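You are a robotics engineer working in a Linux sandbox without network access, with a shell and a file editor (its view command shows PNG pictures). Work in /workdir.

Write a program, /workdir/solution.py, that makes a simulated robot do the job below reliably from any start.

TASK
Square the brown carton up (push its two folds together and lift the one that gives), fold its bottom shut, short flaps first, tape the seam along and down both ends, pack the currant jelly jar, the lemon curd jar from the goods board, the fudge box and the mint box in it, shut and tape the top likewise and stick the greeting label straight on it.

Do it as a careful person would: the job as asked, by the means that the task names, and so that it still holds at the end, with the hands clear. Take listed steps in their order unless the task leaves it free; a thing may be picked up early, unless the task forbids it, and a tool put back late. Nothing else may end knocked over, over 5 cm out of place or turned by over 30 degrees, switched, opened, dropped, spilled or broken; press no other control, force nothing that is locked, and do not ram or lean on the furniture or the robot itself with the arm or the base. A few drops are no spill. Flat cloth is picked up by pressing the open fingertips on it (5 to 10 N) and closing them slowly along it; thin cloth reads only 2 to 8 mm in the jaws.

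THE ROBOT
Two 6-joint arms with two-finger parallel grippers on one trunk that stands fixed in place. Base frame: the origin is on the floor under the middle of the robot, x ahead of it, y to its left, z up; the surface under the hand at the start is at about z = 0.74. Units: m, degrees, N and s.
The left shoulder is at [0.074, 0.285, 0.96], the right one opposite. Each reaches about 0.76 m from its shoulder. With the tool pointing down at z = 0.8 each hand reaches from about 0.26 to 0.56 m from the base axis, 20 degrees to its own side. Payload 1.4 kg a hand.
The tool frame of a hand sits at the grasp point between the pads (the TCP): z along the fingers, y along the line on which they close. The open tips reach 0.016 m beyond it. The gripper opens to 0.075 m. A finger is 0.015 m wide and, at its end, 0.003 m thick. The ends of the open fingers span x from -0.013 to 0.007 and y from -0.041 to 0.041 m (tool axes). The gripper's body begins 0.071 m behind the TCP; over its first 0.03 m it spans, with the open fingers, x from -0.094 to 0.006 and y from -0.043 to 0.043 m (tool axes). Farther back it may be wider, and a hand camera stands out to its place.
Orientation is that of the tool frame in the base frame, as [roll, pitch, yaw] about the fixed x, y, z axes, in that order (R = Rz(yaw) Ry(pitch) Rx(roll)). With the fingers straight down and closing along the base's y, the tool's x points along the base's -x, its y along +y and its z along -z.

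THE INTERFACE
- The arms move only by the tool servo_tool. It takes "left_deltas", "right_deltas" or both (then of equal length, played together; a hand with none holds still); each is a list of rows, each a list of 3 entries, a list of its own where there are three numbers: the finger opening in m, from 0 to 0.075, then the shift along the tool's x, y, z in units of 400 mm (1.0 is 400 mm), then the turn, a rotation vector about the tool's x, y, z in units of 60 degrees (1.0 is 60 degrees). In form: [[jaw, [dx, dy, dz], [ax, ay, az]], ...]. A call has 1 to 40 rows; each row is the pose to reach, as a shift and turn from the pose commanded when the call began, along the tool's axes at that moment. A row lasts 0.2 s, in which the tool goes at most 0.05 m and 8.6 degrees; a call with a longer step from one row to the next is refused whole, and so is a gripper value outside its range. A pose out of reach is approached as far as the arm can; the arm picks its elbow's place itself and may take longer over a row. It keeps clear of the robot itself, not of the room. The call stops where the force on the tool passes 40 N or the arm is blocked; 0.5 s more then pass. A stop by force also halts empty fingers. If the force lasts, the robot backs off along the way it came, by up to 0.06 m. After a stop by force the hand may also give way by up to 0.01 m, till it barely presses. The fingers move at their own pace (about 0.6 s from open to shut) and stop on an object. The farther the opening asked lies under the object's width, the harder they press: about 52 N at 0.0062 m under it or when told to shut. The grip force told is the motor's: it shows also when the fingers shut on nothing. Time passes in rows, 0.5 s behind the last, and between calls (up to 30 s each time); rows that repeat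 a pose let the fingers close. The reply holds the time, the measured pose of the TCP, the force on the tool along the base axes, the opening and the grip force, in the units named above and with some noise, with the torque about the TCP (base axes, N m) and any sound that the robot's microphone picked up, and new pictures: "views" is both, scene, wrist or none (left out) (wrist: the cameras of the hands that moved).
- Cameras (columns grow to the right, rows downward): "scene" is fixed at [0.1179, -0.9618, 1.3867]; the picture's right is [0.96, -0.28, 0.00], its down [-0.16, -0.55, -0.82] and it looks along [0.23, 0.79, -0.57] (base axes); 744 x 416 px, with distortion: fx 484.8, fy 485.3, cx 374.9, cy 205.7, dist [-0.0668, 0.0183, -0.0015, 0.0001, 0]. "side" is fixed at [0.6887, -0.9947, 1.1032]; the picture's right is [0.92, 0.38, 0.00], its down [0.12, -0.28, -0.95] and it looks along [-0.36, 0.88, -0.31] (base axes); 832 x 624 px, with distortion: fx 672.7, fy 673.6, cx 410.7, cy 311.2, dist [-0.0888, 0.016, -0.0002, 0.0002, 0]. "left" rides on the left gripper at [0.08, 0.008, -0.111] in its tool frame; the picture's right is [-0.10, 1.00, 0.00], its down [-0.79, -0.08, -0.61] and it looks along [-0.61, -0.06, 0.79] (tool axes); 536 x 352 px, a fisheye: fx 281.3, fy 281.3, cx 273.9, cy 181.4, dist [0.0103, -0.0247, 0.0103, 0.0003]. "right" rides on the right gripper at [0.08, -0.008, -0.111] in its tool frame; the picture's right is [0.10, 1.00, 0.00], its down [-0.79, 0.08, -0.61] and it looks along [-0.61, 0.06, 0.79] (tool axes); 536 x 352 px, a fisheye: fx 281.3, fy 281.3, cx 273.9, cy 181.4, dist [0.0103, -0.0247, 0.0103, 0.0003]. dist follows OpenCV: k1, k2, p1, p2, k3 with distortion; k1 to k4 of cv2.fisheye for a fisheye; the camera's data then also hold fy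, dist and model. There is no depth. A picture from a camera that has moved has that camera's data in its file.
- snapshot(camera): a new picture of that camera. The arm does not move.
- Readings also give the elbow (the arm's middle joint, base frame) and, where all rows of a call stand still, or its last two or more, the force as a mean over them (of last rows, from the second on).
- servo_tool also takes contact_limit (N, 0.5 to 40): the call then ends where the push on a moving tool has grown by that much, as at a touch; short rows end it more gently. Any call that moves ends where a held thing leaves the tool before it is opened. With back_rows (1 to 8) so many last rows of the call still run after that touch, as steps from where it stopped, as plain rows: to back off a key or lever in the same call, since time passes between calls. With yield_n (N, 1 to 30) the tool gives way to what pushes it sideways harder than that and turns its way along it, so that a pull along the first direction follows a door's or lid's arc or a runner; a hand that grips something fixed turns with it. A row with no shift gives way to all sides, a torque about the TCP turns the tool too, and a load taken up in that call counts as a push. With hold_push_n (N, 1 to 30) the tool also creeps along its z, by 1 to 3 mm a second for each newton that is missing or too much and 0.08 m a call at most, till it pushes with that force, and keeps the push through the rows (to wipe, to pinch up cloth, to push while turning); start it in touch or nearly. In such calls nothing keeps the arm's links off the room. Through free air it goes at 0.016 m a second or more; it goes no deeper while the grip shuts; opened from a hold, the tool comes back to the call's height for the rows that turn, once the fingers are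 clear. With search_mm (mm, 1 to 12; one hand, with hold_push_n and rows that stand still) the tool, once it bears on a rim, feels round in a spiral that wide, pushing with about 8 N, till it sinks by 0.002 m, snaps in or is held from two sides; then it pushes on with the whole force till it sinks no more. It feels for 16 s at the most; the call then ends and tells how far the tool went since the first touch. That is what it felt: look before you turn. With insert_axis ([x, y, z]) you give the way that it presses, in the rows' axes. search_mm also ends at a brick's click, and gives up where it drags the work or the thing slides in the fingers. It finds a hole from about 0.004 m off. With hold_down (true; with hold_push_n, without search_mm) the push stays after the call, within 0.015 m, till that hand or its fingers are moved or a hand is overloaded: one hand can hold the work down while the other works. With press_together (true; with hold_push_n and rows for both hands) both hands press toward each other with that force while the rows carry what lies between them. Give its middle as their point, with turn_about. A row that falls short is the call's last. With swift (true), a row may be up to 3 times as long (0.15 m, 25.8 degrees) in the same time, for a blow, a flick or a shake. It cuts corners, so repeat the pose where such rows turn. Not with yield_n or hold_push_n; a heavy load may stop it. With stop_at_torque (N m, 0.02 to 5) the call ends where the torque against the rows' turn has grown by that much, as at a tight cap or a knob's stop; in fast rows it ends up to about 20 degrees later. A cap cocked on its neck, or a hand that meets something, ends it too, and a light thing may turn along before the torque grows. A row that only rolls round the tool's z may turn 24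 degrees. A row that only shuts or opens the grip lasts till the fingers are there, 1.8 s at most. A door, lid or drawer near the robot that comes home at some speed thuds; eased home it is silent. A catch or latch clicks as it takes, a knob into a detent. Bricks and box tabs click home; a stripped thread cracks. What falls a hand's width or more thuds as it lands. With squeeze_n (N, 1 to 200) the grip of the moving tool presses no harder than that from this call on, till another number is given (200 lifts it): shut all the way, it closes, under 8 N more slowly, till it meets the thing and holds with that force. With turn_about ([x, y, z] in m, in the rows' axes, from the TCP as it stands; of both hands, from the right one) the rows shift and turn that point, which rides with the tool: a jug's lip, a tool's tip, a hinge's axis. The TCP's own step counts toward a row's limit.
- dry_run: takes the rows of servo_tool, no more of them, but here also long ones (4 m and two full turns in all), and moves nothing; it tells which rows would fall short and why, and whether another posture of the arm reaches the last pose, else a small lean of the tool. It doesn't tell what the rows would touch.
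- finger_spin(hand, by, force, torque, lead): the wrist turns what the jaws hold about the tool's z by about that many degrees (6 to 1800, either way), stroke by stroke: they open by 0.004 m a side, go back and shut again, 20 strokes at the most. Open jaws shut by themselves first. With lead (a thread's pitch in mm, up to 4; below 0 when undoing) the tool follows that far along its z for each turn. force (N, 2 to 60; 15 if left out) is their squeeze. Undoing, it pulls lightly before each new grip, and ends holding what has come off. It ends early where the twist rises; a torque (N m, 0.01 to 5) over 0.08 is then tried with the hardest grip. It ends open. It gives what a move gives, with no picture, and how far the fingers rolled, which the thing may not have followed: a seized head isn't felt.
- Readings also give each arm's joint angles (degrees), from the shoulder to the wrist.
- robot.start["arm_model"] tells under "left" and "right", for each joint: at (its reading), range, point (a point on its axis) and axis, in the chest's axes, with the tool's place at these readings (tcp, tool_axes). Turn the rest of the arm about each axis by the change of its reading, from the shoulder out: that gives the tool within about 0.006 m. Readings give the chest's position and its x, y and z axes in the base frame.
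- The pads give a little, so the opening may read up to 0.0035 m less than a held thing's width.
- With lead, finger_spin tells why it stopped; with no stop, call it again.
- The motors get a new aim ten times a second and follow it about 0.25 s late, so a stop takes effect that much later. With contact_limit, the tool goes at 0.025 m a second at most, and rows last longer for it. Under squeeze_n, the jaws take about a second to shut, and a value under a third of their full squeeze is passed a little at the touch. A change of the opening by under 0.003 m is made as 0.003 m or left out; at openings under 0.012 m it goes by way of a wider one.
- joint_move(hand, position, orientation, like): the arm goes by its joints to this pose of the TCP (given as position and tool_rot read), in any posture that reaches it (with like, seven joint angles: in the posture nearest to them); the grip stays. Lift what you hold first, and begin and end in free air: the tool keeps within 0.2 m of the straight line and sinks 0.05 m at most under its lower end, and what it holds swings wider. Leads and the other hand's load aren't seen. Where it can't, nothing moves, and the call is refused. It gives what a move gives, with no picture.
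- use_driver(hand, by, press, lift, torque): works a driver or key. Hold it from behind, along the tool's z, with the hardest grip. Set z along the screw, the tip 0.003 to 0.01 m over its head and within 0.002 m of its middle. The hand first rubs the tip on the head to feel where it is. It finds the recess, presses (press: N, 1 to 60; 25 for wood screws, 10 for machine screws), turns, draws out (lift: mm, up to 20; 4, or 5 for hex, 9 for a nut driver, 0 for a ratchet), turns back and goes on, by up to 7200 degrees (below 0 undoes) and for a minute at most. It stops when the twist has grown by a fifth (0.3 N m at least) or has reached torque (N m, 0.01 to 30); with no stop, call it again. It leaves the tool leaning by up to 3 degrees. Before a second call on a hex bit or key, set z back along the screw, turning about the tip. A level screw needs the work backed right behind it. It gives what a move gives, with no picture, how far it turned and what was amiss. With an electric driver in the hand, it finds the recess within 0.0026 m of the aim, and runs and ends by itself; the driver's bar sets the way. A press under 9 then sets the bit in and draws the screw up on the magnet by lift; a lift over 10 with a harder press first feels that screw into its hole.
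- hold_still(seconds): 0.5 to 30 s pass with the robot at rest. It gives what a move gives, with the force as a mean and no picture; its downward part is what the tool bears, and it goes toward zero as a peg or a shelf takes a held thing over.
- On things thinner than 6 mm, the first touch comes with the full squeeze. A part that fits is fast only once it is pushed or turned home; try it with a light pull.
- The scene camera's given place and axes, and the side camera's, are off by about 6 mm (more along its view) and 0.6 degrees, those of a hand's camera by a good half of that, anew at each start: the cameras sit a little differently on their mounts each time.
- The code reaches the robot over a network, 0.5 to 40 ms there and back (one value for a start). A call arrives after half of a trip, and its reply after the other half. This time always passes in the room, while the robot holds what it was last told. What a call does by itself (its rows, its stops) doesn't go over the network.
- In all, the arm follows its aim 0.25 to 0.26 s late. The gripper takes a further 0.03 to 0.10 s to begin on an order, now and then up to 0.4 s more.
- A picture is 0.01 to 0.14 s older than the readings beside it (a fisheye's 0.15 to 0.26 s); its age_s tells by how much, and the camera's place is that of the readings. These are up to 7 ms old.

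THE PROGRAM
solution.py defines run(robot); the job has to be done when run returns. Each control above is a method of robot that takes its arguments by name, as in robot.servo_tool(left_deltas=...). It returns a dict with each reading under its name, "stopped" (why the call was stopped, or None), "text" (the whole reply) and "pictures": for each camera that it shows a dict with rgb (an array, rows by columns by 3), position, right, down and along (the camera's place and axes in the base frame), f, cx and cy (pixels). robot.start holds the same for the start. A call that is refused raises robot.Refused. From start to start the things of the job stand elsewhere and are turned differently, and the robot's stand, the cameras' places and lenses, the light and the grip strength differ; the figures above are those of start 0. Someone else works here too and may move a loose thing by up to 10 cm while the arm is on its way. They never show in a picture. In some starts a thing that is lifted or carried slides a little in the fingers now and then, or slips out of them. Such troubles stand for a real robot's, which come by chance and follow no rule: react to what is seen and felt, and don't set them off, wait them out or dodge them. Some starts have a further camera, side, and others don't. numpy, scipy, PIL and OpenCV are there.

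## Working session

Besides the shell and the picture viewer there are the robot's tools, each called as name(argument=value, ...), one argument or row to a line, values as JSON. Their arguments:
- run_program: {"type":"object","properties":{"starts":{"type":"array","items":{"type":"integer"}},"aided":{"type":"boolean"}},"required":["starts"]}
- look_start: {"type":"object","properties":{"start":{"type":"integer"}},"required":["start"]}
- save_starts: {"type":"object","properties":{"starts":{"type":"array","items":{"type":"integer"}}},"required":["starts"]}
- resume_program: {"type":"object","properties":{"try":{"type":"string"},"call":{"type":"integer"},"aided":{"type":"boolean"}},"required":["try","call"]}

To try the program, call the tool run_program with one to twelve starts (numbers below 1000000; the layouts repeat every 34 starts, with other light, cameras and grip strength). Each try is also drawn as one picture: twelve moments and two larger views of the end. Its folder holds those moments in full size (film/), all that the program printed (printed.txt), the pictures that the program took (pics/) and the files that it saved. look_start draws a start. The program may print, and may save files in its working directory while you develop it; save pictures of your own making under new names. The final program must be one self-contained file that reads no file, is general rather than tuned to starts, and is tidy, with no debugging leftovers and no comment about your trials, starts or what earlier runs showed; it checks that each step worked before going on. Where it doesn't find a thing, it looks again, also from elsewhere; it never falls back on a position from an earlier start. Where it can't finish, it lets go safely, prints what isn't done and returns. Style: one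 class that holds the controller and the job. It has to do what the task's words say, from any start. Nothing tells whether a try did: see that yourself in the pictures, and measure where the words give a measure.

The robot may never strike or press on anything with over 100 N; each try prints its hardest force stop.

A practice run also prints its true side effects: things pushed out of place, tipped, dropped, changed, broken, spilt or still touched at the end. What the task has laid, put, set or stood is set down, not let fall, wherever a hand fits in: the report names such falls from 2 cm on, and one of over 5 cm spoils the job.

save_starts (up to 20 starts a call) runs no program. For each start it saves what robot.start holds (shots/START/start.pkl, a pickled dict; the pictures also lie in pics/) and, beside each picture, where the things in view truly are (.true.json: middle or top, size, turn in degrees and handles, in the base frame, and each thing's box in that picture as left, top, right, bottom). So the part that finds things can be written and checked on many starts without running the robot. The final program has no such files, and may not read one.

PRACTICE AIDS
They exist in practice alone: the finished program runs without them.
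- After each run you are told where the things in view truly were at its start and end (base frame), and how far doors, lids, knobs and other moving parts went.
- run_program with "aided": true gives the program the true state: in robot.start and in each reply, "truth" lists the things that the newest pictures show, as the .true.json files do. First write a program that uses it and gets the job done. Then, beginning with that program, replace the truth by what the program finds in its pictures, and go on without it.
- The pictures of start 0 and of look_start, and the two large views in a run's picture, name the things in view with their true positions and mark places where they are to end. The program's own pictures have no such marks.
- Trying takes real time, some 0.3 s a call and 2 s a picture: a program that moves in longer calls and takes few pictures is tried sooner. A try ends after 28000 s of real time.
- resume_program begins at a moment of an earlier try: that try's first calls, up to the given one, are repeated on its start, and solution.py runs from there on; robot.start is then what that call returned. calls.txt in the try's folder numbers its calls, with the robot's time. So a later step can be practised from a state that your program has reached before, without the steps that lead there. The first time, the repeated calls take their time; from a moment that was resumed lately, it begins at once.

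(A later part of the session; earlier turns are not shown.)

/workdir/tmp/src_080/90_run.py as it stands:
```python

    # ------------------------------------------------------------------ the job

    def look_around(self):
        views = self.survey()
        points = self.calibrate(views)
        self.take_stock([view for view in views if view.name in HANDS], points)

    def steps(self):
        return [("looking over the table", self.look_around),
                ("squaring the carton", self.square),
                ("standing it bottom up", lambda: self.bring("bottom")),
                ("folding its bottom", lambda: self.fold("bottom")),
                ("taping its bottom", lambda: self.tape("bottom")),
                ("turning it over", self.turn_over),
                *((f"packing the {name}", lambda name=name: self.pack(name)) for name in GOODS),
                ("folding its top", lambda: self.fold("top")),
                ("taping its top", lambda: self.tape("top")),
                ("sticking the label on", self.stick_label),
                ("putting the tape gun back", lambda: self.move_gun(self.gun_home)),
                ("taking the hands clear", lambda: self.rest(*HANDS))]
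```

```bash
cd /workdir; cat src/76_tape.py src/90_run.py
```

```text
    # ------------------------------------------------------------------ taping

    @staticmethod
    def gun_grips(rolled):
        """Tool poses in the gun's frame: the one kind is for taping, the other reaches it where it lies."""
        return pose([-0.087, -0.024, 0.029], attitude(0, [12, 5, 19], 180) if rolled else attitude(0, [35, 25, 45]))

    def plan_gun(self, frames, rolled):
        """The right hand's best grip on the gun at each of some frames, and its worth."""
        grips = self.gun_grips(rolled)
        tools = np.array(frames) @ grips[:, None]
        tools = np.concatenate([tools, backed(tools, 0.06)], 1)
        best, worth = self.choose("right", tools, [0, 0.001, 0.001], 0.012, jaw=0.05, skip=FINGERTIPS,
                                  ignore=["tape gun"], other=False)
        return SimpleNamespace(hand="right", grip=grips[best], worth=worth)

    def parking_place(self):
        """A place near the gun's own where it can be taken in the grip for taping."""
        home = self.at["tape gun"]
        x, y, turn = options(np.arange(max(self.edge + 0.1, 0.32), 0.53, 0.02), home[1, 3] + np.arange(-0.1, 0.07, 0.02),
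                             np.arange(65, 116, 10))
        frames = pose(np.c_[x, y, 0 * x + TABLE], spin(2, turn + np.degrees(np.arctan2(y + 0.3, x - 0.06))))
        points = place(frames, GUN_BALLS[:, :3])
        cartons = [block(frame, [0.22, 0.16, 0.3]) for frame in (self.at["carton"], self.work_places("top")[0][0])]
        room = np.min([self.room(points, ("tape gun",)) - 0.05] + [self.distance(points, box).min(-1) - 0.14 for box in cartons], 0)
        ease = np.min([self.solve("right", frames[:, None] @ self.gun_grips(rolled))[1].max(1) for rolled in (0, 1)], 0)
        return frames[np.argmax(np.minimum(ease, 15) * 0.005 + np.minimum(room, 0) - 0.1 * np.abs(y - home[1, 3]))]

    def take_gun(self, rolled, also=()):
        """Pick the tape gun up by its handle, in a grip that serves at other frames too."""
        for attempt in range(3):
            grip = self.reach_for("tape gun", lambda: self.plan_gun([self.at["tape gun"], *also], rolled), 0.05, 0.06).grip
            tool = self.at["tape gun"] @ grip
            if self.grasp("right", tool, 0.022, 200, 0.06):
                self.gun_home = self.at["tape gun"] if self.gun_home is None else self.gun_home
                self.take("tape gun", "right", inverse(grip), 0.46, GUN_BALLS, (-0.01, -0.015, 0.029))
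                self.line(right=shifted(tool, 0.04 * UP), speed=0.05, hold=1)
                return
        raise Unfinished("the tape gun cannot be gripped")

    def put_down(self, hand, frame, jaw, back=0.06):
        """Set what a hand bears down at a frame and let go of it."""
        load = self.load[hand]
        tool = frame @ inverse(load.frame)
        self.make_way(hand, tool)
        self.go(hand, shifted(tool, 0.03 * UP), speed=0.15)
        self.settle(hand, within=0.004, tries=1)
        self.line(**{hand: shifted(tool, 0.002 * UP)}, speed=0.025)
        self.load[hand] = None
        self.line(**{hand: tool}, hold=2, push={hand: -UP})
        self.leave(hand, jaw, backed(tool, back))
        self.note(load.name, frame)

    def move_gun(self, frame):
        self.take_gun(False, [frame])
        self.put_down("right", frame, 0.05)

    def rolling_gun(self, seam, stops):
        """Tool poses that have the roller's axis at places (along, up) of the seam's frame, the gun leaning onward."""
        along, up, lean = np.transpose(stops)
        axes = spin(1, lean) @ aim(EY, -UP)
        return seam @ pose(np.stack([along, 0 * along, up], -1), axes) @ pose(-ROLLER) @ inverse(self.load["right"].frame)

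    def plan_shutting(self, seam, other):
        """Where the left hand's open fingertips press both long flaps down, out of the gun's way."""
        along, pitch, turn = options([0.04, 0.055, 0.07], np.arange(20, 56, 5), [-15, 0, 15])
        tools = seam @ tip_at(np.outer(along, EX), attitude(180 + turn, pitch))
        cost = 0.1 * np.abs(along - 0.05) + 0.0001 * (np.abs(pitch - 38) + 2 * np.abs(turn))
        best, worth = self.choose("left", np.stack([shifted(tools, z * UP) for z in (0.08, 0)], 1), cost, 0.012, jaw=OPEN,
                                  ignore=("carton",) + self.packed, other=other)
        return SimpleNamespace(tool=tools[best], worth=worth)

    def plan_steadying(self, seam, others):
        """Where a left fingertip, leaning enough to grip, holds the carton down beside the gun's way."""
        spots = place(seam, lattice(np.arange(-0.06, 0.081, 0.02), [-0.05], [0]))
        yaw, lean, roll = options(np.arange(-180, 180, 10), [49, 53], [90, -90])
        tools = tip_at(spots[:, None], attitude(yaw, lean, roll)).reshape(-1, 4, 4)
        q, margin = self.solve("left", tools)
        tools, q = tools[margin > 2], q[margin > 2]
        balls = self.arm_balls("left", q, 0, FINGERTIPS)
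        gap = np.min([self.apart("left", *balls, other) for other in others], 0)
        cost = 0.02 * tools[:, 2, 2] + 0.03 * np.linalg.norm(tools[:, :3, 3] - seam[:3, 3], axis=1) - np.minimum(gap, 0.03)
        best, worth = self.choose("left", np.stack([shifted(tools, z * UP) for z in (0.02, 0)], 1), cost, 0.012, jaw=0,
                                  skip=FINGERTIPS, ignore=("carton",) + self.packed, other=False,
                                  extra=[block(seam @ pose(-0.06 * UP), [0.217, 0.157, 0.1])])
        return SimpleNamespace(tool=tools[best], worth=min(worth, gap[best]))

    def roll(self, seam, stops, speed=0.025, hold=0):
        """Move the gun through stops; says how many stretches of tape were heard to come off."""
        heard = len(self.sounds)
        if not self.line(right=self.rolling_gun(seam, stops), speed=speed, hold=hold):
            raise Unfinished("the tape gun was stopped")
        return self.sounds[heard:].count("rip")

    def bear(self, seam, onward, down):
        """Press the roller on the carton while the left hand holds against it; says whether tape came off."""
        heard, force, weight = len(self.sounds), onward * seam[:3, 0], self.push["left"][2] * UP
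        self.lean(left=weight - (0.6 if weight.any() else 1) * force, right=force - down * UP, rows=5)
        return "rip" in self.sounds[heard:]

    def stamp(self, seam, stop, onward, down):
        """Bring the roller up to the carton and press until the tape takes: 1 if it does, else 0."""
        self.settle("right", within=0.003)
        self.roll(seam, [stop], 0.02)
        return int(any(self.bear(seam, force * onward, force * down) for force in (5.5, 7)))

    def tack(self, end):
        """Press the long flaps flat and fix them with a short strip, since tape takes only on a shut carton."""
        seam, r = self.seam(end), ROLLER_RADIUS
        start, stop = (-SEAM_END, r, FIRST_LEAN), (0.0, r, FIRST_LEAN)
        hold = self.plan_shutting(seam, self.solve("right", self.rolling_gun(seam, [stop]))[0][0]).tool
        self.go("left", shifted(hold, 0.08 * UP), OPEN)
        self.settle("left")
        self.line(left=shifted(hold, 0.02 * UP), speed=0.04, push={"left": -5 * UP})
        self.jaw["left"] = 0.026
        self.line(left=shifted(hold, 0.002 * UP), speed=0.02, hold=3, push={"left": -HOLDING * UP})
        if self.miss("left")[2] > 0.012:
            raise Unfinished("the flaps do not go down")
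        self.bends.update({(end, side): 90.0 for side in HINGE})
        self.note("carton", self.at["carton"])
        self.go("right", self.rolling_gun(seam, [np.add(start, [0, 0.016, 0])])[0])
        self.stamp(seam, start, 0, 1)
        self.bear(seam, 0.8, 7)
        stretches = self.roll(seam, [stop])
        self.bear(seam, 0, 0)
        self.roll(seam, [(-0.02, r + 0.03, FIRST_LEAN), (-0.1, r + 0.09, FIRST_LEAN)], 0.1)
        self.line(left=shifted(hold, 0.012 * UP), speed=0.02, push={"left": 0 * UP})
        self.line(left=shifted(hold, 0.06 * UP))
        if stretches < 3:
            raise Unfinished(f"the tape does not take on the {end}")
        self.tacked += (end,)

    def lay_tape(self, end):
        """Run the gun up one end wall, along the seam and down the other, and cut."""
        seam, r, first, last = self.seam(end), ROLLER_RADIUS, FIRST_LEAN, LAST_LEAN
        wall, onward, deep, high = LENGTH / 2 + CARD + r, seam[:3, 0], -0.046, -0.011
        along = [(-0.02, r, first + 5), (0.04, r, 35), (SEAM_END, r, last - 4)]
        others = self.solve("right", self.rolling_gun(seam, along + [(wall + 0.012, r, last), (wall, deep, last)]))[0]
        steady = self.plan_steadying(seam, others).tool
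        self.go("right", self.rolling_gun(seam, [(-wall - 0.015, deep, first)])[0])
        self.go("left", shifted(steady, 0.02 * UP), 0)
        self.line(left=steady, speed=0.025)
        self.lean(left=-HOLDING * UP)
        rising = self.stamp(seam, (-wall, deep, first), 1, 0)
        heard = len(self.sounds)
        for more in (0, 0.004, 0.008):
            rising += self.roll(seam, [(-wall, high + more, first)], 0.02, 1) if rising < 3 else 0
        seam = shifted(seam, np.clip(self.miss("right") @ onward - 0.003, -0.01, 0.015) * onward)
        self.bear(seam, 0, 0)
        self.roll(seam, [(-wall - 0.006, high, first), (-wall - 0.002, r + 0.004, first), (-SEAM_END, r + 0.012, first)], 0.04)
        self.stamp(seam, (-SEAM_END, r, first), 0, 1)
        self.bear(seam, 0.8, 7)
        self.roll(seam, along, hold=1)
        self.bear(seam, 0, 0)
        self.roll(seam, [(SEAM_END + 0.005, r + 0.005, last), (wall + 0.012, r, last), (wall + 0.012, high, last)], 0.04)
        sinking = self.stamp(seam, (wall, high, last), -1, 0)
        seam = shifted(seam, np.clip(self.miss("right") @ onward + 0.003, -0.015, 0.01) * onward)
        for more in (0, 0.005):
            sinking += self.roll(seam, [(wall, deep - more, last)], 0.02, 1) if sinking < 3 else 0
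        whole = min(rising, sinking) >= 3 and "snap" not in self.sounds[heard:]
        heard = len(self.sounds)
        for lean in (40, 34, 28, 22):
            self.roll(seam, [(wall + 0.0003 * (42 - lean), deep, lean)], 0.02, 1)
            if "snap" in self.sounds[heard:]:
                break
        self.bear(seam, 0, 0)
        self.roll(seam, [(wall + 0.025, deep, 35), (wall + 0.025, 0.04, 35)], 0.06)
        self.lean(left=0 * UP)
        self.line(left=shifted(steady, 0.025 * UP))
        if not whole:
            raise Unfinished(f"the tape on the {end} is not whole")
        self.taped += (end,)

    def tape(self, end):
        """Shut an end's folded flaps and tape them."""
        if end in self.taped:
            return
        if end not in self.tacked:
            self.fold(end)
        self.bring(end, 0.03, taping=True)
        self.rest("left")
        if self.gun_home is None or self.plan_gun([self.at["tape gun"]], True).worth < 0.002:
            self.move_gun(self.parking_place())
        self.take_gun(True)
        self.bearing["right"] = place(self.load["right"].frame, ROLLER)
        if end not in self.tacked:
            self.tack(end)
        self.lay_tape(end)
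        self.rest("left")
        self.put_down("right", self.at["tape gun"], 0.05)
        self.inspect(self.at["carton"])

    def return_gun(self):
        """Put the tape gun back where it lay."""
        for attempt in range(3):
            self.move_gun(self.gun_home)
            off = inverse(self.gun_home) @ self.locate("tape gun", "right")
            if np.linalg.norm(off[:2, 3]) < 0.02 and abs(heading(off[:3, 0])) < 12:
                return
        raise Unfinished("the tape gun does not come to lie in its place")

    # ------------------------------------------------------------------ the job

    def look_around(self):
        """Calibrate the arms and cameras and find all things."""
        views = self.survey()
        points = self.calibrate(views)
        self.take_stock([view for view in views if view.name in HANDS], points)

    def steps(self):
        return [("looking over the table", self.look_around),
                ("squaring the carton", self.square),
                ("standing it bottom up", lambda: self.bring("bottom", 0.02, 7)),
                ("folding its bottom", lambda: self.fold("bottom")),
                ("taping its bottom", lambda: self.tape("bottom")),
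                ("turning it over", self.turn_over),
                *((f"packing the {name}", lambda name=name: self.pack(name)) for name in GOODS),
                ("folding its top", lambda: self.fold("top")),
                ("taping its top", lambda: self.tape("top")),
                ("sticking the label on", self.stick_label),
                ("putting the tape gun back", self.return_gun),
                ("taking the hands clear", lambda: self.rest(*HANDS))]

    def let_go(self):
        """Draw both hands off the work, set down what they bear where they took it, and take them clear."""
        for hand in HANDS[::-1]:
            back, up = options([0, 0.03, 0.06], [0, 0.03, 0.06, 0.09])
            tool = self.aimed(hand)
            tools = pose(tool[:3, 3] + np.outer(up, UP) - np.outer(back, tool[:3, 2]), tool[:3, :3])
            clear = tools[self.choose(hand, tools[:, None], 0.05 * np.hypot(back, up), 0.03)[0]]
            if self.load[hand] is None:
                self.leave(hand, min(self.width(hand) + 0.02, OPEN) if self.width(hand) > 0.001 else 0, clear)
            else:
                self.lean(**{hand: 0 * UP})
                self.line(**{hand: clear})
        for hand in HANDS:
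            if self.load[hand] is not None:
                self.put_down(hand, self.at[self.load[hand].name], min(self.width(hand) + 0.025, OPEN))
        self.rest(*HANDS)

    def recover(self):
        """Let go, and measure the carton anew: it may have slid, tipped, sheared or opened its flaps."""
        self.let_go()
        if "goods board" in self.at:
            frame = self.at["carton"]
            end = "top" if "bottom" in self.taped else "bottom"
            loose = [(end, side) for side in HINGE if self.bends[end, side] > 0 and end not in self.tacked]
            tipped = [self.tipped(frame, k) for k in (1, 2, 3) if end == "top" and not self.packed]
            self.inspect(frame, 14 * (not self.tacked), loose, tipped)

    def attempt(self, name, step):
        """Try a step up to three times; says whether it was done."""
        for tries in range(3):
            try:
                if tries:
                    self.recover()
                step()
                return True
            except (Unfinished, ValueError, self.robot.Refused) as trouble:
                self.report(name, trouble)
        return False

    @staticmethod
    def report(name, trouble):
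        print(f"Trouble in {name}: {trouble}.")

    def run(self):
        steps = self.steps()
        while steps and self.attempt(*steps[0]):
            steps.pop(0)
        if steps:
            try:
                self.let_go()
            except (Unfinished, ValueError, self.robot.Refused) as trouble:
                self.report("letting go", trouble)
            print("Not done: " + "; ".join(name for name, _ in steps) + ".")
        else:
            print("The carton is packed, taped and labelled.")
```

```bash
cd /workdir; sed -n 88,160p src/10_kin.py; cat src/55_scene.py src/60_see.py
```

```text
        return self.reply[hand + "_width"]

    # ------------------------------------------------------------------ clearance

    @staticmethod
    def hand_balls(jaw):
        """Balls (x, y, z, radius in tool axes) that cover the gripper; the fingertips come first."""
        finger = [(0, 0.0015, 0.012, 0.003), (-0.004, 0.0015, 0.004, 0.004), (0.002, 0.002, -0.008, 0.004),
                  (-0.018, 0.002, -0.008, 0.004), (0, 0.003, -0.022, 0.006), (-0.015, 0.003, -0.022, 0.006),
                  (-0.031, 0.003, -0.022, 0.006)]
        finger += [(x, 0.009, -0.04, 0.009) for x in (-0.003, -0.025, -0.047)]
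        finger += [(x, 0.019, -0.058, 0.01) for x in np.linspace(-0.004, -0.084, 5)]
        balls = [(x, s * (jaw / 2 + y), z, r) for x, y, z, r in finger for s in (-1, 1)]
        balls += [(x, y, -0.07, 0.012) for x in np.linspace(-0.006, -0.082, 4) for y in (-0.032, 0, 0.032)]
        balls += [(-0.085, 0, -0.097, 0.015)] + [(-0.044, 0, z, 0.031) for z in (-0.1, -0.13, -0.16)]
        balls += [(x, 0, -0.128, 0.009) for x in (0, 0.02, 0.04, 0.06)] + [(0.087, 0, -0.12, 0.02)]
        return np.array(balls)

    def arm_balls(self, hand, q, jaw=None, skip=0):
        """Centres and radii of balls that cover the hand, its load and the arm."""
        tool, places, turns = self.chain(hand, q)
        local = self.hand_balls(self.jaw[hand] if jaw is None else jaw)[skip:]
        if self.load[hand] is not None:
            local = np.vstack([local, self.load[hand].balls])
        centres = place(tool, local[:, :3])
        shoulder, elbow, wrist, centre = (places[..., i, :] for i in range(1, 5))
        motor = -SIDE[hand] * turns[..., 4, :]
        arm = [(centre + 0.045 * motor, 0.036), (centre + 0.068 * motor, 0.035), (wrist, 0.045),
               ((wrist + centre) / 2, 0.035), (0.35 * shoulder + 0.65 * elbow, 0.04)]
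        arm += [(elbow + (wrist - elbow) * t, 0.05) for t in (0, 0.25, 0.5, 0.75)]
        return (np.concatenate([centres, np.stack([p for p, _ in arm], -2)], -2),
                np.r_[local[:, 3], [r for _, r in arm]])

    @staticmethod
    def distance(points, box):
        p = np.abs((points - box.frame[:3, 3]) @ box.frame[:3, :3]) - box.half
        flat = p[..., :2] + box.rounding
        flat = np.linalg.norm(np.maximum(flat, 0), axis=-1) + np.minimum(flat.max(-1), 0) - box.rounding
        return np.hypot(np.maximum(flat, 0), np.maximum(p[..., 2], 0)) + np.minimum(np.maximum(flat, p[..., 2]), 0)

    def clearance(self, hand, q, jaw=None, skip=0, ignore=(), other=True, extra=()):
        """Least distance of an arm from the obstacles and the other arm; skip leaves out the first balls."""
        centres, radii = self.arm_balls(hand, q, jaw, skip)
        boxes = [box for name, box in self.obstacles.items() if not name.startswith(tuple(ignore))] + list(extra)
        gap = np.min([(self.distance(centres, box) - radii).min(-1) for box in boxes], 0)
        return gap if other is False else np.minimum(gap, self.apart(hand, centres, radii, other))

    def apart(self, hand, centres, radii, other=True):
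        """Least distance of an arm's balls from the other arm, as it stands or at given joint angles."""
        theirs, sizes = self.arm_balls(MATE[hand], self.goal[MATE[hand]] if other is True else other, skip=FINGERTIPS)
        big, large = radii > 0.009, sizes > 0.009
        gaps = np.linalg.norm(centres[..., big, None, :] - theirs[..., None, large, :], axis=-1)
        return (gaps - radii[big, None] - sizes[large]).min((-1, -2)) - 0.01

    def fitting(self, tools, solids, jaw, skip=0):
        """Least distance of the gripper alone from some solids."""
        balls = self.hand_balls(jaw)[skip:]
        centres = place(tools, balls[:, :3])
        return np.min([(self.distance(centres, solid) - balls[:, 3]).min(-1) for solid in solids], 0)

    def choose(self, hand, tools, cost=0.0, enough=0.02, **options):
        """Index and worth (m of clearance, roughly) of the best of several pose sequences [option, step]."""
        q, margin = self.solve(hand, tools)
        margin = margin.min(-1)
        jump = np.degrees(np.abs(np.diff(q, axis=1)).max((1, 2), initial=0))
        ease = np.minimum(margin - 10, 0) * 0.0012 - 0.2 * (margin < 1.5) - (jump > 120)
        cost, enough = np.broadcast_to(cost, ease.shape), np.broadcast_to(enough, ease.shape)
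        hope = ease + enough - cost
        order = np.argsort(-hope)
        best, worth = order[0], -np.inf
        for start in range(0, min(len(order), 1200), 30):
            part = order[start:start + 30]
            if hope[part[0]] <= worth:

    # ------------------------------------------------------------------ the things on the table

    def parts(self, name):
        return list(self.plates(self.shear, self.bends).values()) if name == "carton" else SHAPES[name][0]

    def forget(self, name):
        """A thing that is in the hand, or gone, is no obstacle."""
        self.obstacles = {key: box for key, box in self.obstacles.items() if not key.startswith(name)}

    def note(self, name, frame):
        """Record where a thing stands."""
        self.forget(name)
        self.at[name] = frame
        parts = self.plates(self.shear, self.bends) if name == "carton" else dict(enumerate(self.parts(name)))
        if name == "tape gun":
            parts["frame"] = block(pose([0.06, -0.035, 0.029], spin(2, -25)), [0.12, 0.05, 0.058])
        if name == "label":
            self.obstacles["feeder"] = block(frame @ pose([0.0255, 0, 0.037]), [0.118, 0.12, 0.074])
        self.obstacles.update(zip((f"{name} {key}" for key in parts), self.posed(parts.values(), frame)))

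    def search(self, views, name, frame, reach, turns=None):
        """The best place for a thing within reach of a frame, or None where the pictures do not show it."""
        parts, hues, period = SHAPES.get(name, (self.parts(name), [], 360))
        places = self.likely_places(views, parts, frame, reach, period / 2 if turns is None else turns)
        if name == "label":
            places += [(at @ pose(matrix=spin(2, 180)), score) for at, score in places]
        taken = [at[:2, 3] for other, at in self.at.items() if other not in (name, "carton", "goods board")]
        rated = [(score ** 2 * min(share + 0.1, 0.4), at) for at, score in places
                 if all(np.linalg.norm(at[:2, 3] - spot) > 0.045 for spot in taken)
                 for share in [min(self.hue_share(views, at, hues))] if share > 0.1]
        return max(rated, key=lambda pair: pair[0])[1] if rated else None

    def confirm(self, views, name, frame, reach=0.012):
        """A thing's exact frame if it stands within reach of the given one, else None."""
        if frame is None:
            return None
        parts, hues, period = SHAPES.get(name, (self.parts(name), [], 360))
        frame, fit = self.match(views, name, parts, frame, reach, 500 * reach * (period > 0))
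        return frame if fit > (0.33 if max(self.hue_share(views, frame, hues)) > 0.1 else 0.6) else None

    def take_stock(self, views, points):
        """Find the table's edge, the leaflet and all the things of the job."""
        wood = self.grid(pose(TABLE * UP), (0.35, 0.65), (-0.6, 0.3), 0.01)
        for hand in HANDS:
            samples = [self.resample(view, wood) for view in views if view.name == hand]
            self.wood[hand] = np.median(np.vstack([self.tones(rgb[seen]) for rgb, seen in samples]), 0)
        nearest = np.sort(points[self.on_table(points, True), 0])[2]
        rim = self.grid(pose(TABLE * UP), (nearest - 0.07, nearest + 0.03), (-0.6, 0.2), 0.003)
        self.edge = rim[self.level_field(views, rim)[2:-6, :, 0].mean(1).argmax() + 2, 0, 0]
        self.obstacles["table"] = brick([self.edge + 0.5, 0, TABLE - 0.1], [1.0, 2.0, 0.2])
        self.note_leaflet(points)
        for name in ("tape gun", "label", "fudge box", "mint box", "currant jelly jar", "lemon curd jar", "carton"):
            start = pose([0.5, -0.15, TABLE + BOARD * (name in GOODS)])
            if name == "carton":
                start = self.lying(start)
            for spot in (None, (0.4, 0.15), (0.4, -0.4), (0.6, 0.1), (0.55, -0.25), (0.3, -0.1)):
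                if spot:
                    views = views + [self.lookout("left" if spot[1] > -0.15 else "right", np.r_[spot, TABLE])]
                frame = self.search(views, name, start, (0.35, 0.6))
                frame = self.confirm(views, name, frame, 0.005)
                if frame is not None:
                    self.note(name, frame)
                    break
            else:
                raise Unfinished(f"the {name} is not found")
        middle = pose(np.r_[np.mean([self.at[name][:2, 3] for name in GOODS], 0), TABLE], self.at["mint box"][:3, :3])
        self.note("goods board", self.match(views, "goods board", self.parts("goods board"), middle, 0.008, 3)[0])

    def note_leaflet(self, points):
        """The leaflet is the largest leaning plane among the points above the table."""
        points = points[(np.abs(points - [0.75, -0.3, TABLE + 0.17]) < [0.3, 0.4, 0.15]).all(1)]
        if len(points) < 30:
            return
        a, b, c = points[np.random.default_rng(0).integers(len(points), size=(3, 500))]
        normals = unit(np.cross(b - a, c - a) + 1e-9 * UP)
        inside = (np.abs(((points - a[:, None]) * normals[:, None]).sum(-1)) < 0.003) & (np.abs(normals[:, 2:]) < 0.8)
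        points = points[inside[inside.sum(1).argmax()]]
        normal = np.linalg.svd(points - points.mean(0))[2][2]
        face = pose(points.mean(0), aim(normal * np.sign(normal[2]), UP))
        low, high = np.percentile(place(inverse(face), points)[:, 1], [3, 97])
        middle = [(TABLE + 0.12 - face[2, 3]) / face[2, 0], (low + high) / 2, -0.05]
        self.obstacles["leaflet"] = block(face @ pose(middle), [0.38, max(high - low + 0.12, 0.47), 0.1])

    def lookout(self, hand, target, distance=0.3, steepness=60, earlier=(), dip=20):
        """Take a picture of a point from a clear posture, as unlike the earlier ones as can be."""
        azimuth = heading(target - self.base[hand])
        axes = attitude(*np.meshgrid(azimuth + np.arange(-75, 76, 15), np.arange(-45, 61, 15),
                                     np.arange(-120, 121, 30))).reshape(-1, 3, 3)
        sight = np.tile(axes @ spin(1, -dip)[:, 2], (2, 1))
        away = np.repeat([distance, 1.25 * distance], len(axes))
        eyes = target - away[:, None] * sight
        tools = pose(eyes - np.tile(axes @ self.mount[hand][:3, 3], (2, 1)), np.tile(axes, (2, 1, 1)))
        effort = np.abs(self.solve(hand, tools)[0] - self.goal[hand]).max(1)
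        cost = (np.degrees(np.arcsin(-sight[:, 2])) - steepness) ** 2 / 40000 + 0.1 * (away - distance) + 0.004 * effort
        for view in earlier:
            cost = cost + 0.05 * np.maximum(sight @ unit(target - view.frame[:3, 3]) - 0.6, 0)
        best = self.choose(hand, tools[:, None], cost, enough=0.045, jaw=0)[0]
        self.go(hand, tools[best], 0, hold=2)
        return self.snap(hand)

    def locate(self, name, hand, steepness=60):
        """Look a thing up afresh; it may have been moved."""
        views, last = [], self.at[name]
        for attempt in range(5):
            spot = last[:3, 3] + 0.04 * UP - (0.04 * last[:3, 0] if name == "tape gun" else 0)
            views.append(self.lookout(hand, spot, 0.25 + 0.05 * min(attempt, 2), steepness, views))
            frame = self.confirm(views, name, last)
            if frame is None and attempt:
                levels = {last[2, 3]} | ({TABLE, TABLE + BOARD} if name in GOODS else set())
                found = [self.search(views, name, shifted(last, (z - last[2, 3]) * UP), 0.1 + 0.03 * attempt)
                         for z in levels]
                frame = next((f for f in (self.confirm(views, name, at, 0.008) for at in found) if f is not None), None)
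            if frame is not None:
                self.note(name, frame)
                return frame
        raise Unfinished(f"the {name} is not found again")

    def reach_for(self, name, plan, jaw, back):
        """Bring an open hand just short of a thing and look that it is still there: the plan, made exact."""
        for attempt in range(4):
            frame, chosen = self.at[name], plan()
            hand, near = chosen.hand, backed(frame @ chosen.grip, back)
            self.make_way(hand, near)
            self.go(hand, near, jaw)
            self.settle(hand)
            seen = self.confirm([self.snap(hand)], name, frame, 0.008)
            if seen is not None:
                self.note(name, seen)
                return chosen
            if np.abs(self.locate(name, hand) - frame)[:2, 3].max() < 0.005 and attempt:
                self.go(hand, near, jaw)
                self.settle(hand)
                return chosen
        raise Unfinished(f"the {name} is not where the hand looks for it")

    # ------------------------------------------------------------------ the carton's shape

    @staticmethod
    def wall(side, shear):
        """A wall's frame (x along it, y outward, z toward the top) in the carton's, and its length."""
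        sign, slant = 1 if side in ("front", "right") else -1, spin(2, shear)
        if side in ("front", "back"):
            middle, out, length = sign * WIDTH / 2 * slant[:, 1], sign * EY, LENGTH
        else:
            middle, out, length = sign * LENGTH / 2 * EX, sign * slant[:, 0], WIDTH
        return pose(middle + CARD / 2 * out, np.stack([np.cross(out, UP), out, UP], 1)), length

    def flap(self, end, side, angle, shear):
        """A flap's frame (x along its hinge, y outward, z toward its rim) in the carton's."""
        wall = self.wall(side, shear)[0] @ pose(matrix=spin(1, 90 - 90 * ENDS[end]))
        return wall @ pose(HINGE[side] * UP, spin(0, angle))

    def plates(self, shear, bends):
        """The carton's walls and flaps by name, in its own frame."""
        plates = {}
        for side in HINGE:
            wall, length = self.wall(side, shear)
            plates[side] = block(wall, [length, CARD, 2 * HINGE[side]], 0, [ENDS[e] for e in ENDS if abs(bends[e, side]) < 15])
            for end in ENDS:
                middle = self.flap(end, side, bends[end, side], shear) @ pose(FLAP / 2 * UP)
                plates[f"{end} {side}"] = block(middle, [length - 0.004, CARD, FLAP], 0, [-1])
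        return plates

    def lying(self, frame, shear=FLAT):
        """The carton's frame when it lies on its front wall, with the seam along a frame's x."""
        height = TABLE + CARD + WIDTH / 2 * np.cos(np.radians(shear))
        return pose(np.r_[frame[:2, 3], height], spin(2, heading(frame[:3, 0])) @ spin(0, -90))

    def agreement(self, views, parts, others=(), blur=0.001):
        """How much of the outline of some parts the pictures show."""
        points, ways = self.outline(parts)
        total = 0.0
        for view in views:
            seen, across = self.sighted(view, points, ways, list(parts) + list(others) + self.occluders("carton"))
            if seen.any():
                total += (self.support(view, points[None, seen], across, blur) - 0.1).sum()
        return total

    def sheared(self, frame, shear):
        """The carton's frame at another shear; a carton that lies keeps its lowest wall in place."""
        moved = (spin(2, self.shear) - spin(2, shear))[:, 1] * WIDTH / 2
        return frame @ pose(moved * np.round(-frame[2, 1]))

    def size_up(self, views, frame, reach=0.005, slack=0, flaps=()):
        """Fit the carton's place, its shear within some slack and some flaps' bends: its frame and how well it fits."""
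        def fitted(shear, finest):
            parts = list(self.plates(shear, self.bends).values())
            return self.match(views, "carton", parts, self.sheared(frame, shear), reach, 400 * reach, finest) + (shear,)

        for step, finest in ((7, 0.011), (2, 0.003)):
            shears = np.unique(np.clip(self.shear + step * np.arange(-(slack // step), slack // step + 1), -45, FLAT))
            frame, fit, self.shear = max((fitted(shear, finest) for shear in shears), key=lambda found: found[1])
            reach, slack = min(reach, 0.006), min(slack, 4)
            for key in flaps:
                name = " ".join(key)
                others = self.posed([p for k, p in self.plates(self.shear, self.bends).items() if k != name], frame)
                angles = np.arange(-12, 100, 4) if step > 2 else self.bends[key] + np.arange(-5, 6)
                self.bends[key] = max(angles, key=lambda angle: self.agreement(
                    views, self.posed([self.plates(self.shear, {**self.bends, key: angle})[name]], frame), others,
                    0.0002 * step) - 0.03 * abs(angle - self.bends[key]))
        return fitted(self.shear, 0.0015)[:2]

    def recognise(self, views, guesses, slack, flaps):
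        """Take the carton's place and shape from pictures, near one of some frames if need be; False if unsure."""
        shape = self.shear, self.bends

        def sized_up(frame, reach):
            self.shear, self.bends = shape[0], dict(shape[1])
            return self.size_up(views, frame, reach, slack, flaps) + (self.shear, self.bends)

        found = [sized_up(guesses[0], 0.025)]
        if found[0][1] < SURE + 0.15:
            shapes = [list(self.plates(shape[0] + more, shape[1]).values()) for more in ((0, -12, 12) if slack else (0,))]
            places = [self.match(views, "carton", parts, at, 0.015, 6, 0.016) for guess in guesses for parts in shapes
                      for at, _ in self.likely_places(views, parts, guess, 0.15, 90)[:8]]
            found += [sized_up(at, 0.015) for at, _ in sorted(places, key=lambda pair: -pair[1])[:3]]
        frame, fit, self.shear, self.bends = max(found, key=lambda entry: entry[1])
        self.last_fit = fit
        sure = fit > SURE - 0.08 * (np.abs(frame - guesses[0]) < [0.09, 0.09, 0.09, 0.015]).all()
        if sure:
            self.note("carton", frame)
        else:
            self.shear, self.bends = shape
        return sure

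    def inspect(self, expected, slack=0, flaps=(), otherwise=()):
        """Measure the carton from fresh pictures; it may have slid, tipped or been moved."""
        views = []
        self.note("carton", expected)
        for attempt in range(3):
            for hand in (h for h in HANDS if self.load[h] is None):
                views.append(self.lookout(hand, expected[:3, 3], 0.35 + 0.03 * attempt, 54, views, 27))
            views += [self.snap("scene")] if attempt == 1 else []
            if self.recognise(views, [expected, *otherwise], slack + 21 * attempt * (slack > 0), flaps):
                return
        raise Unfinished("the carton is not as it should be")
```

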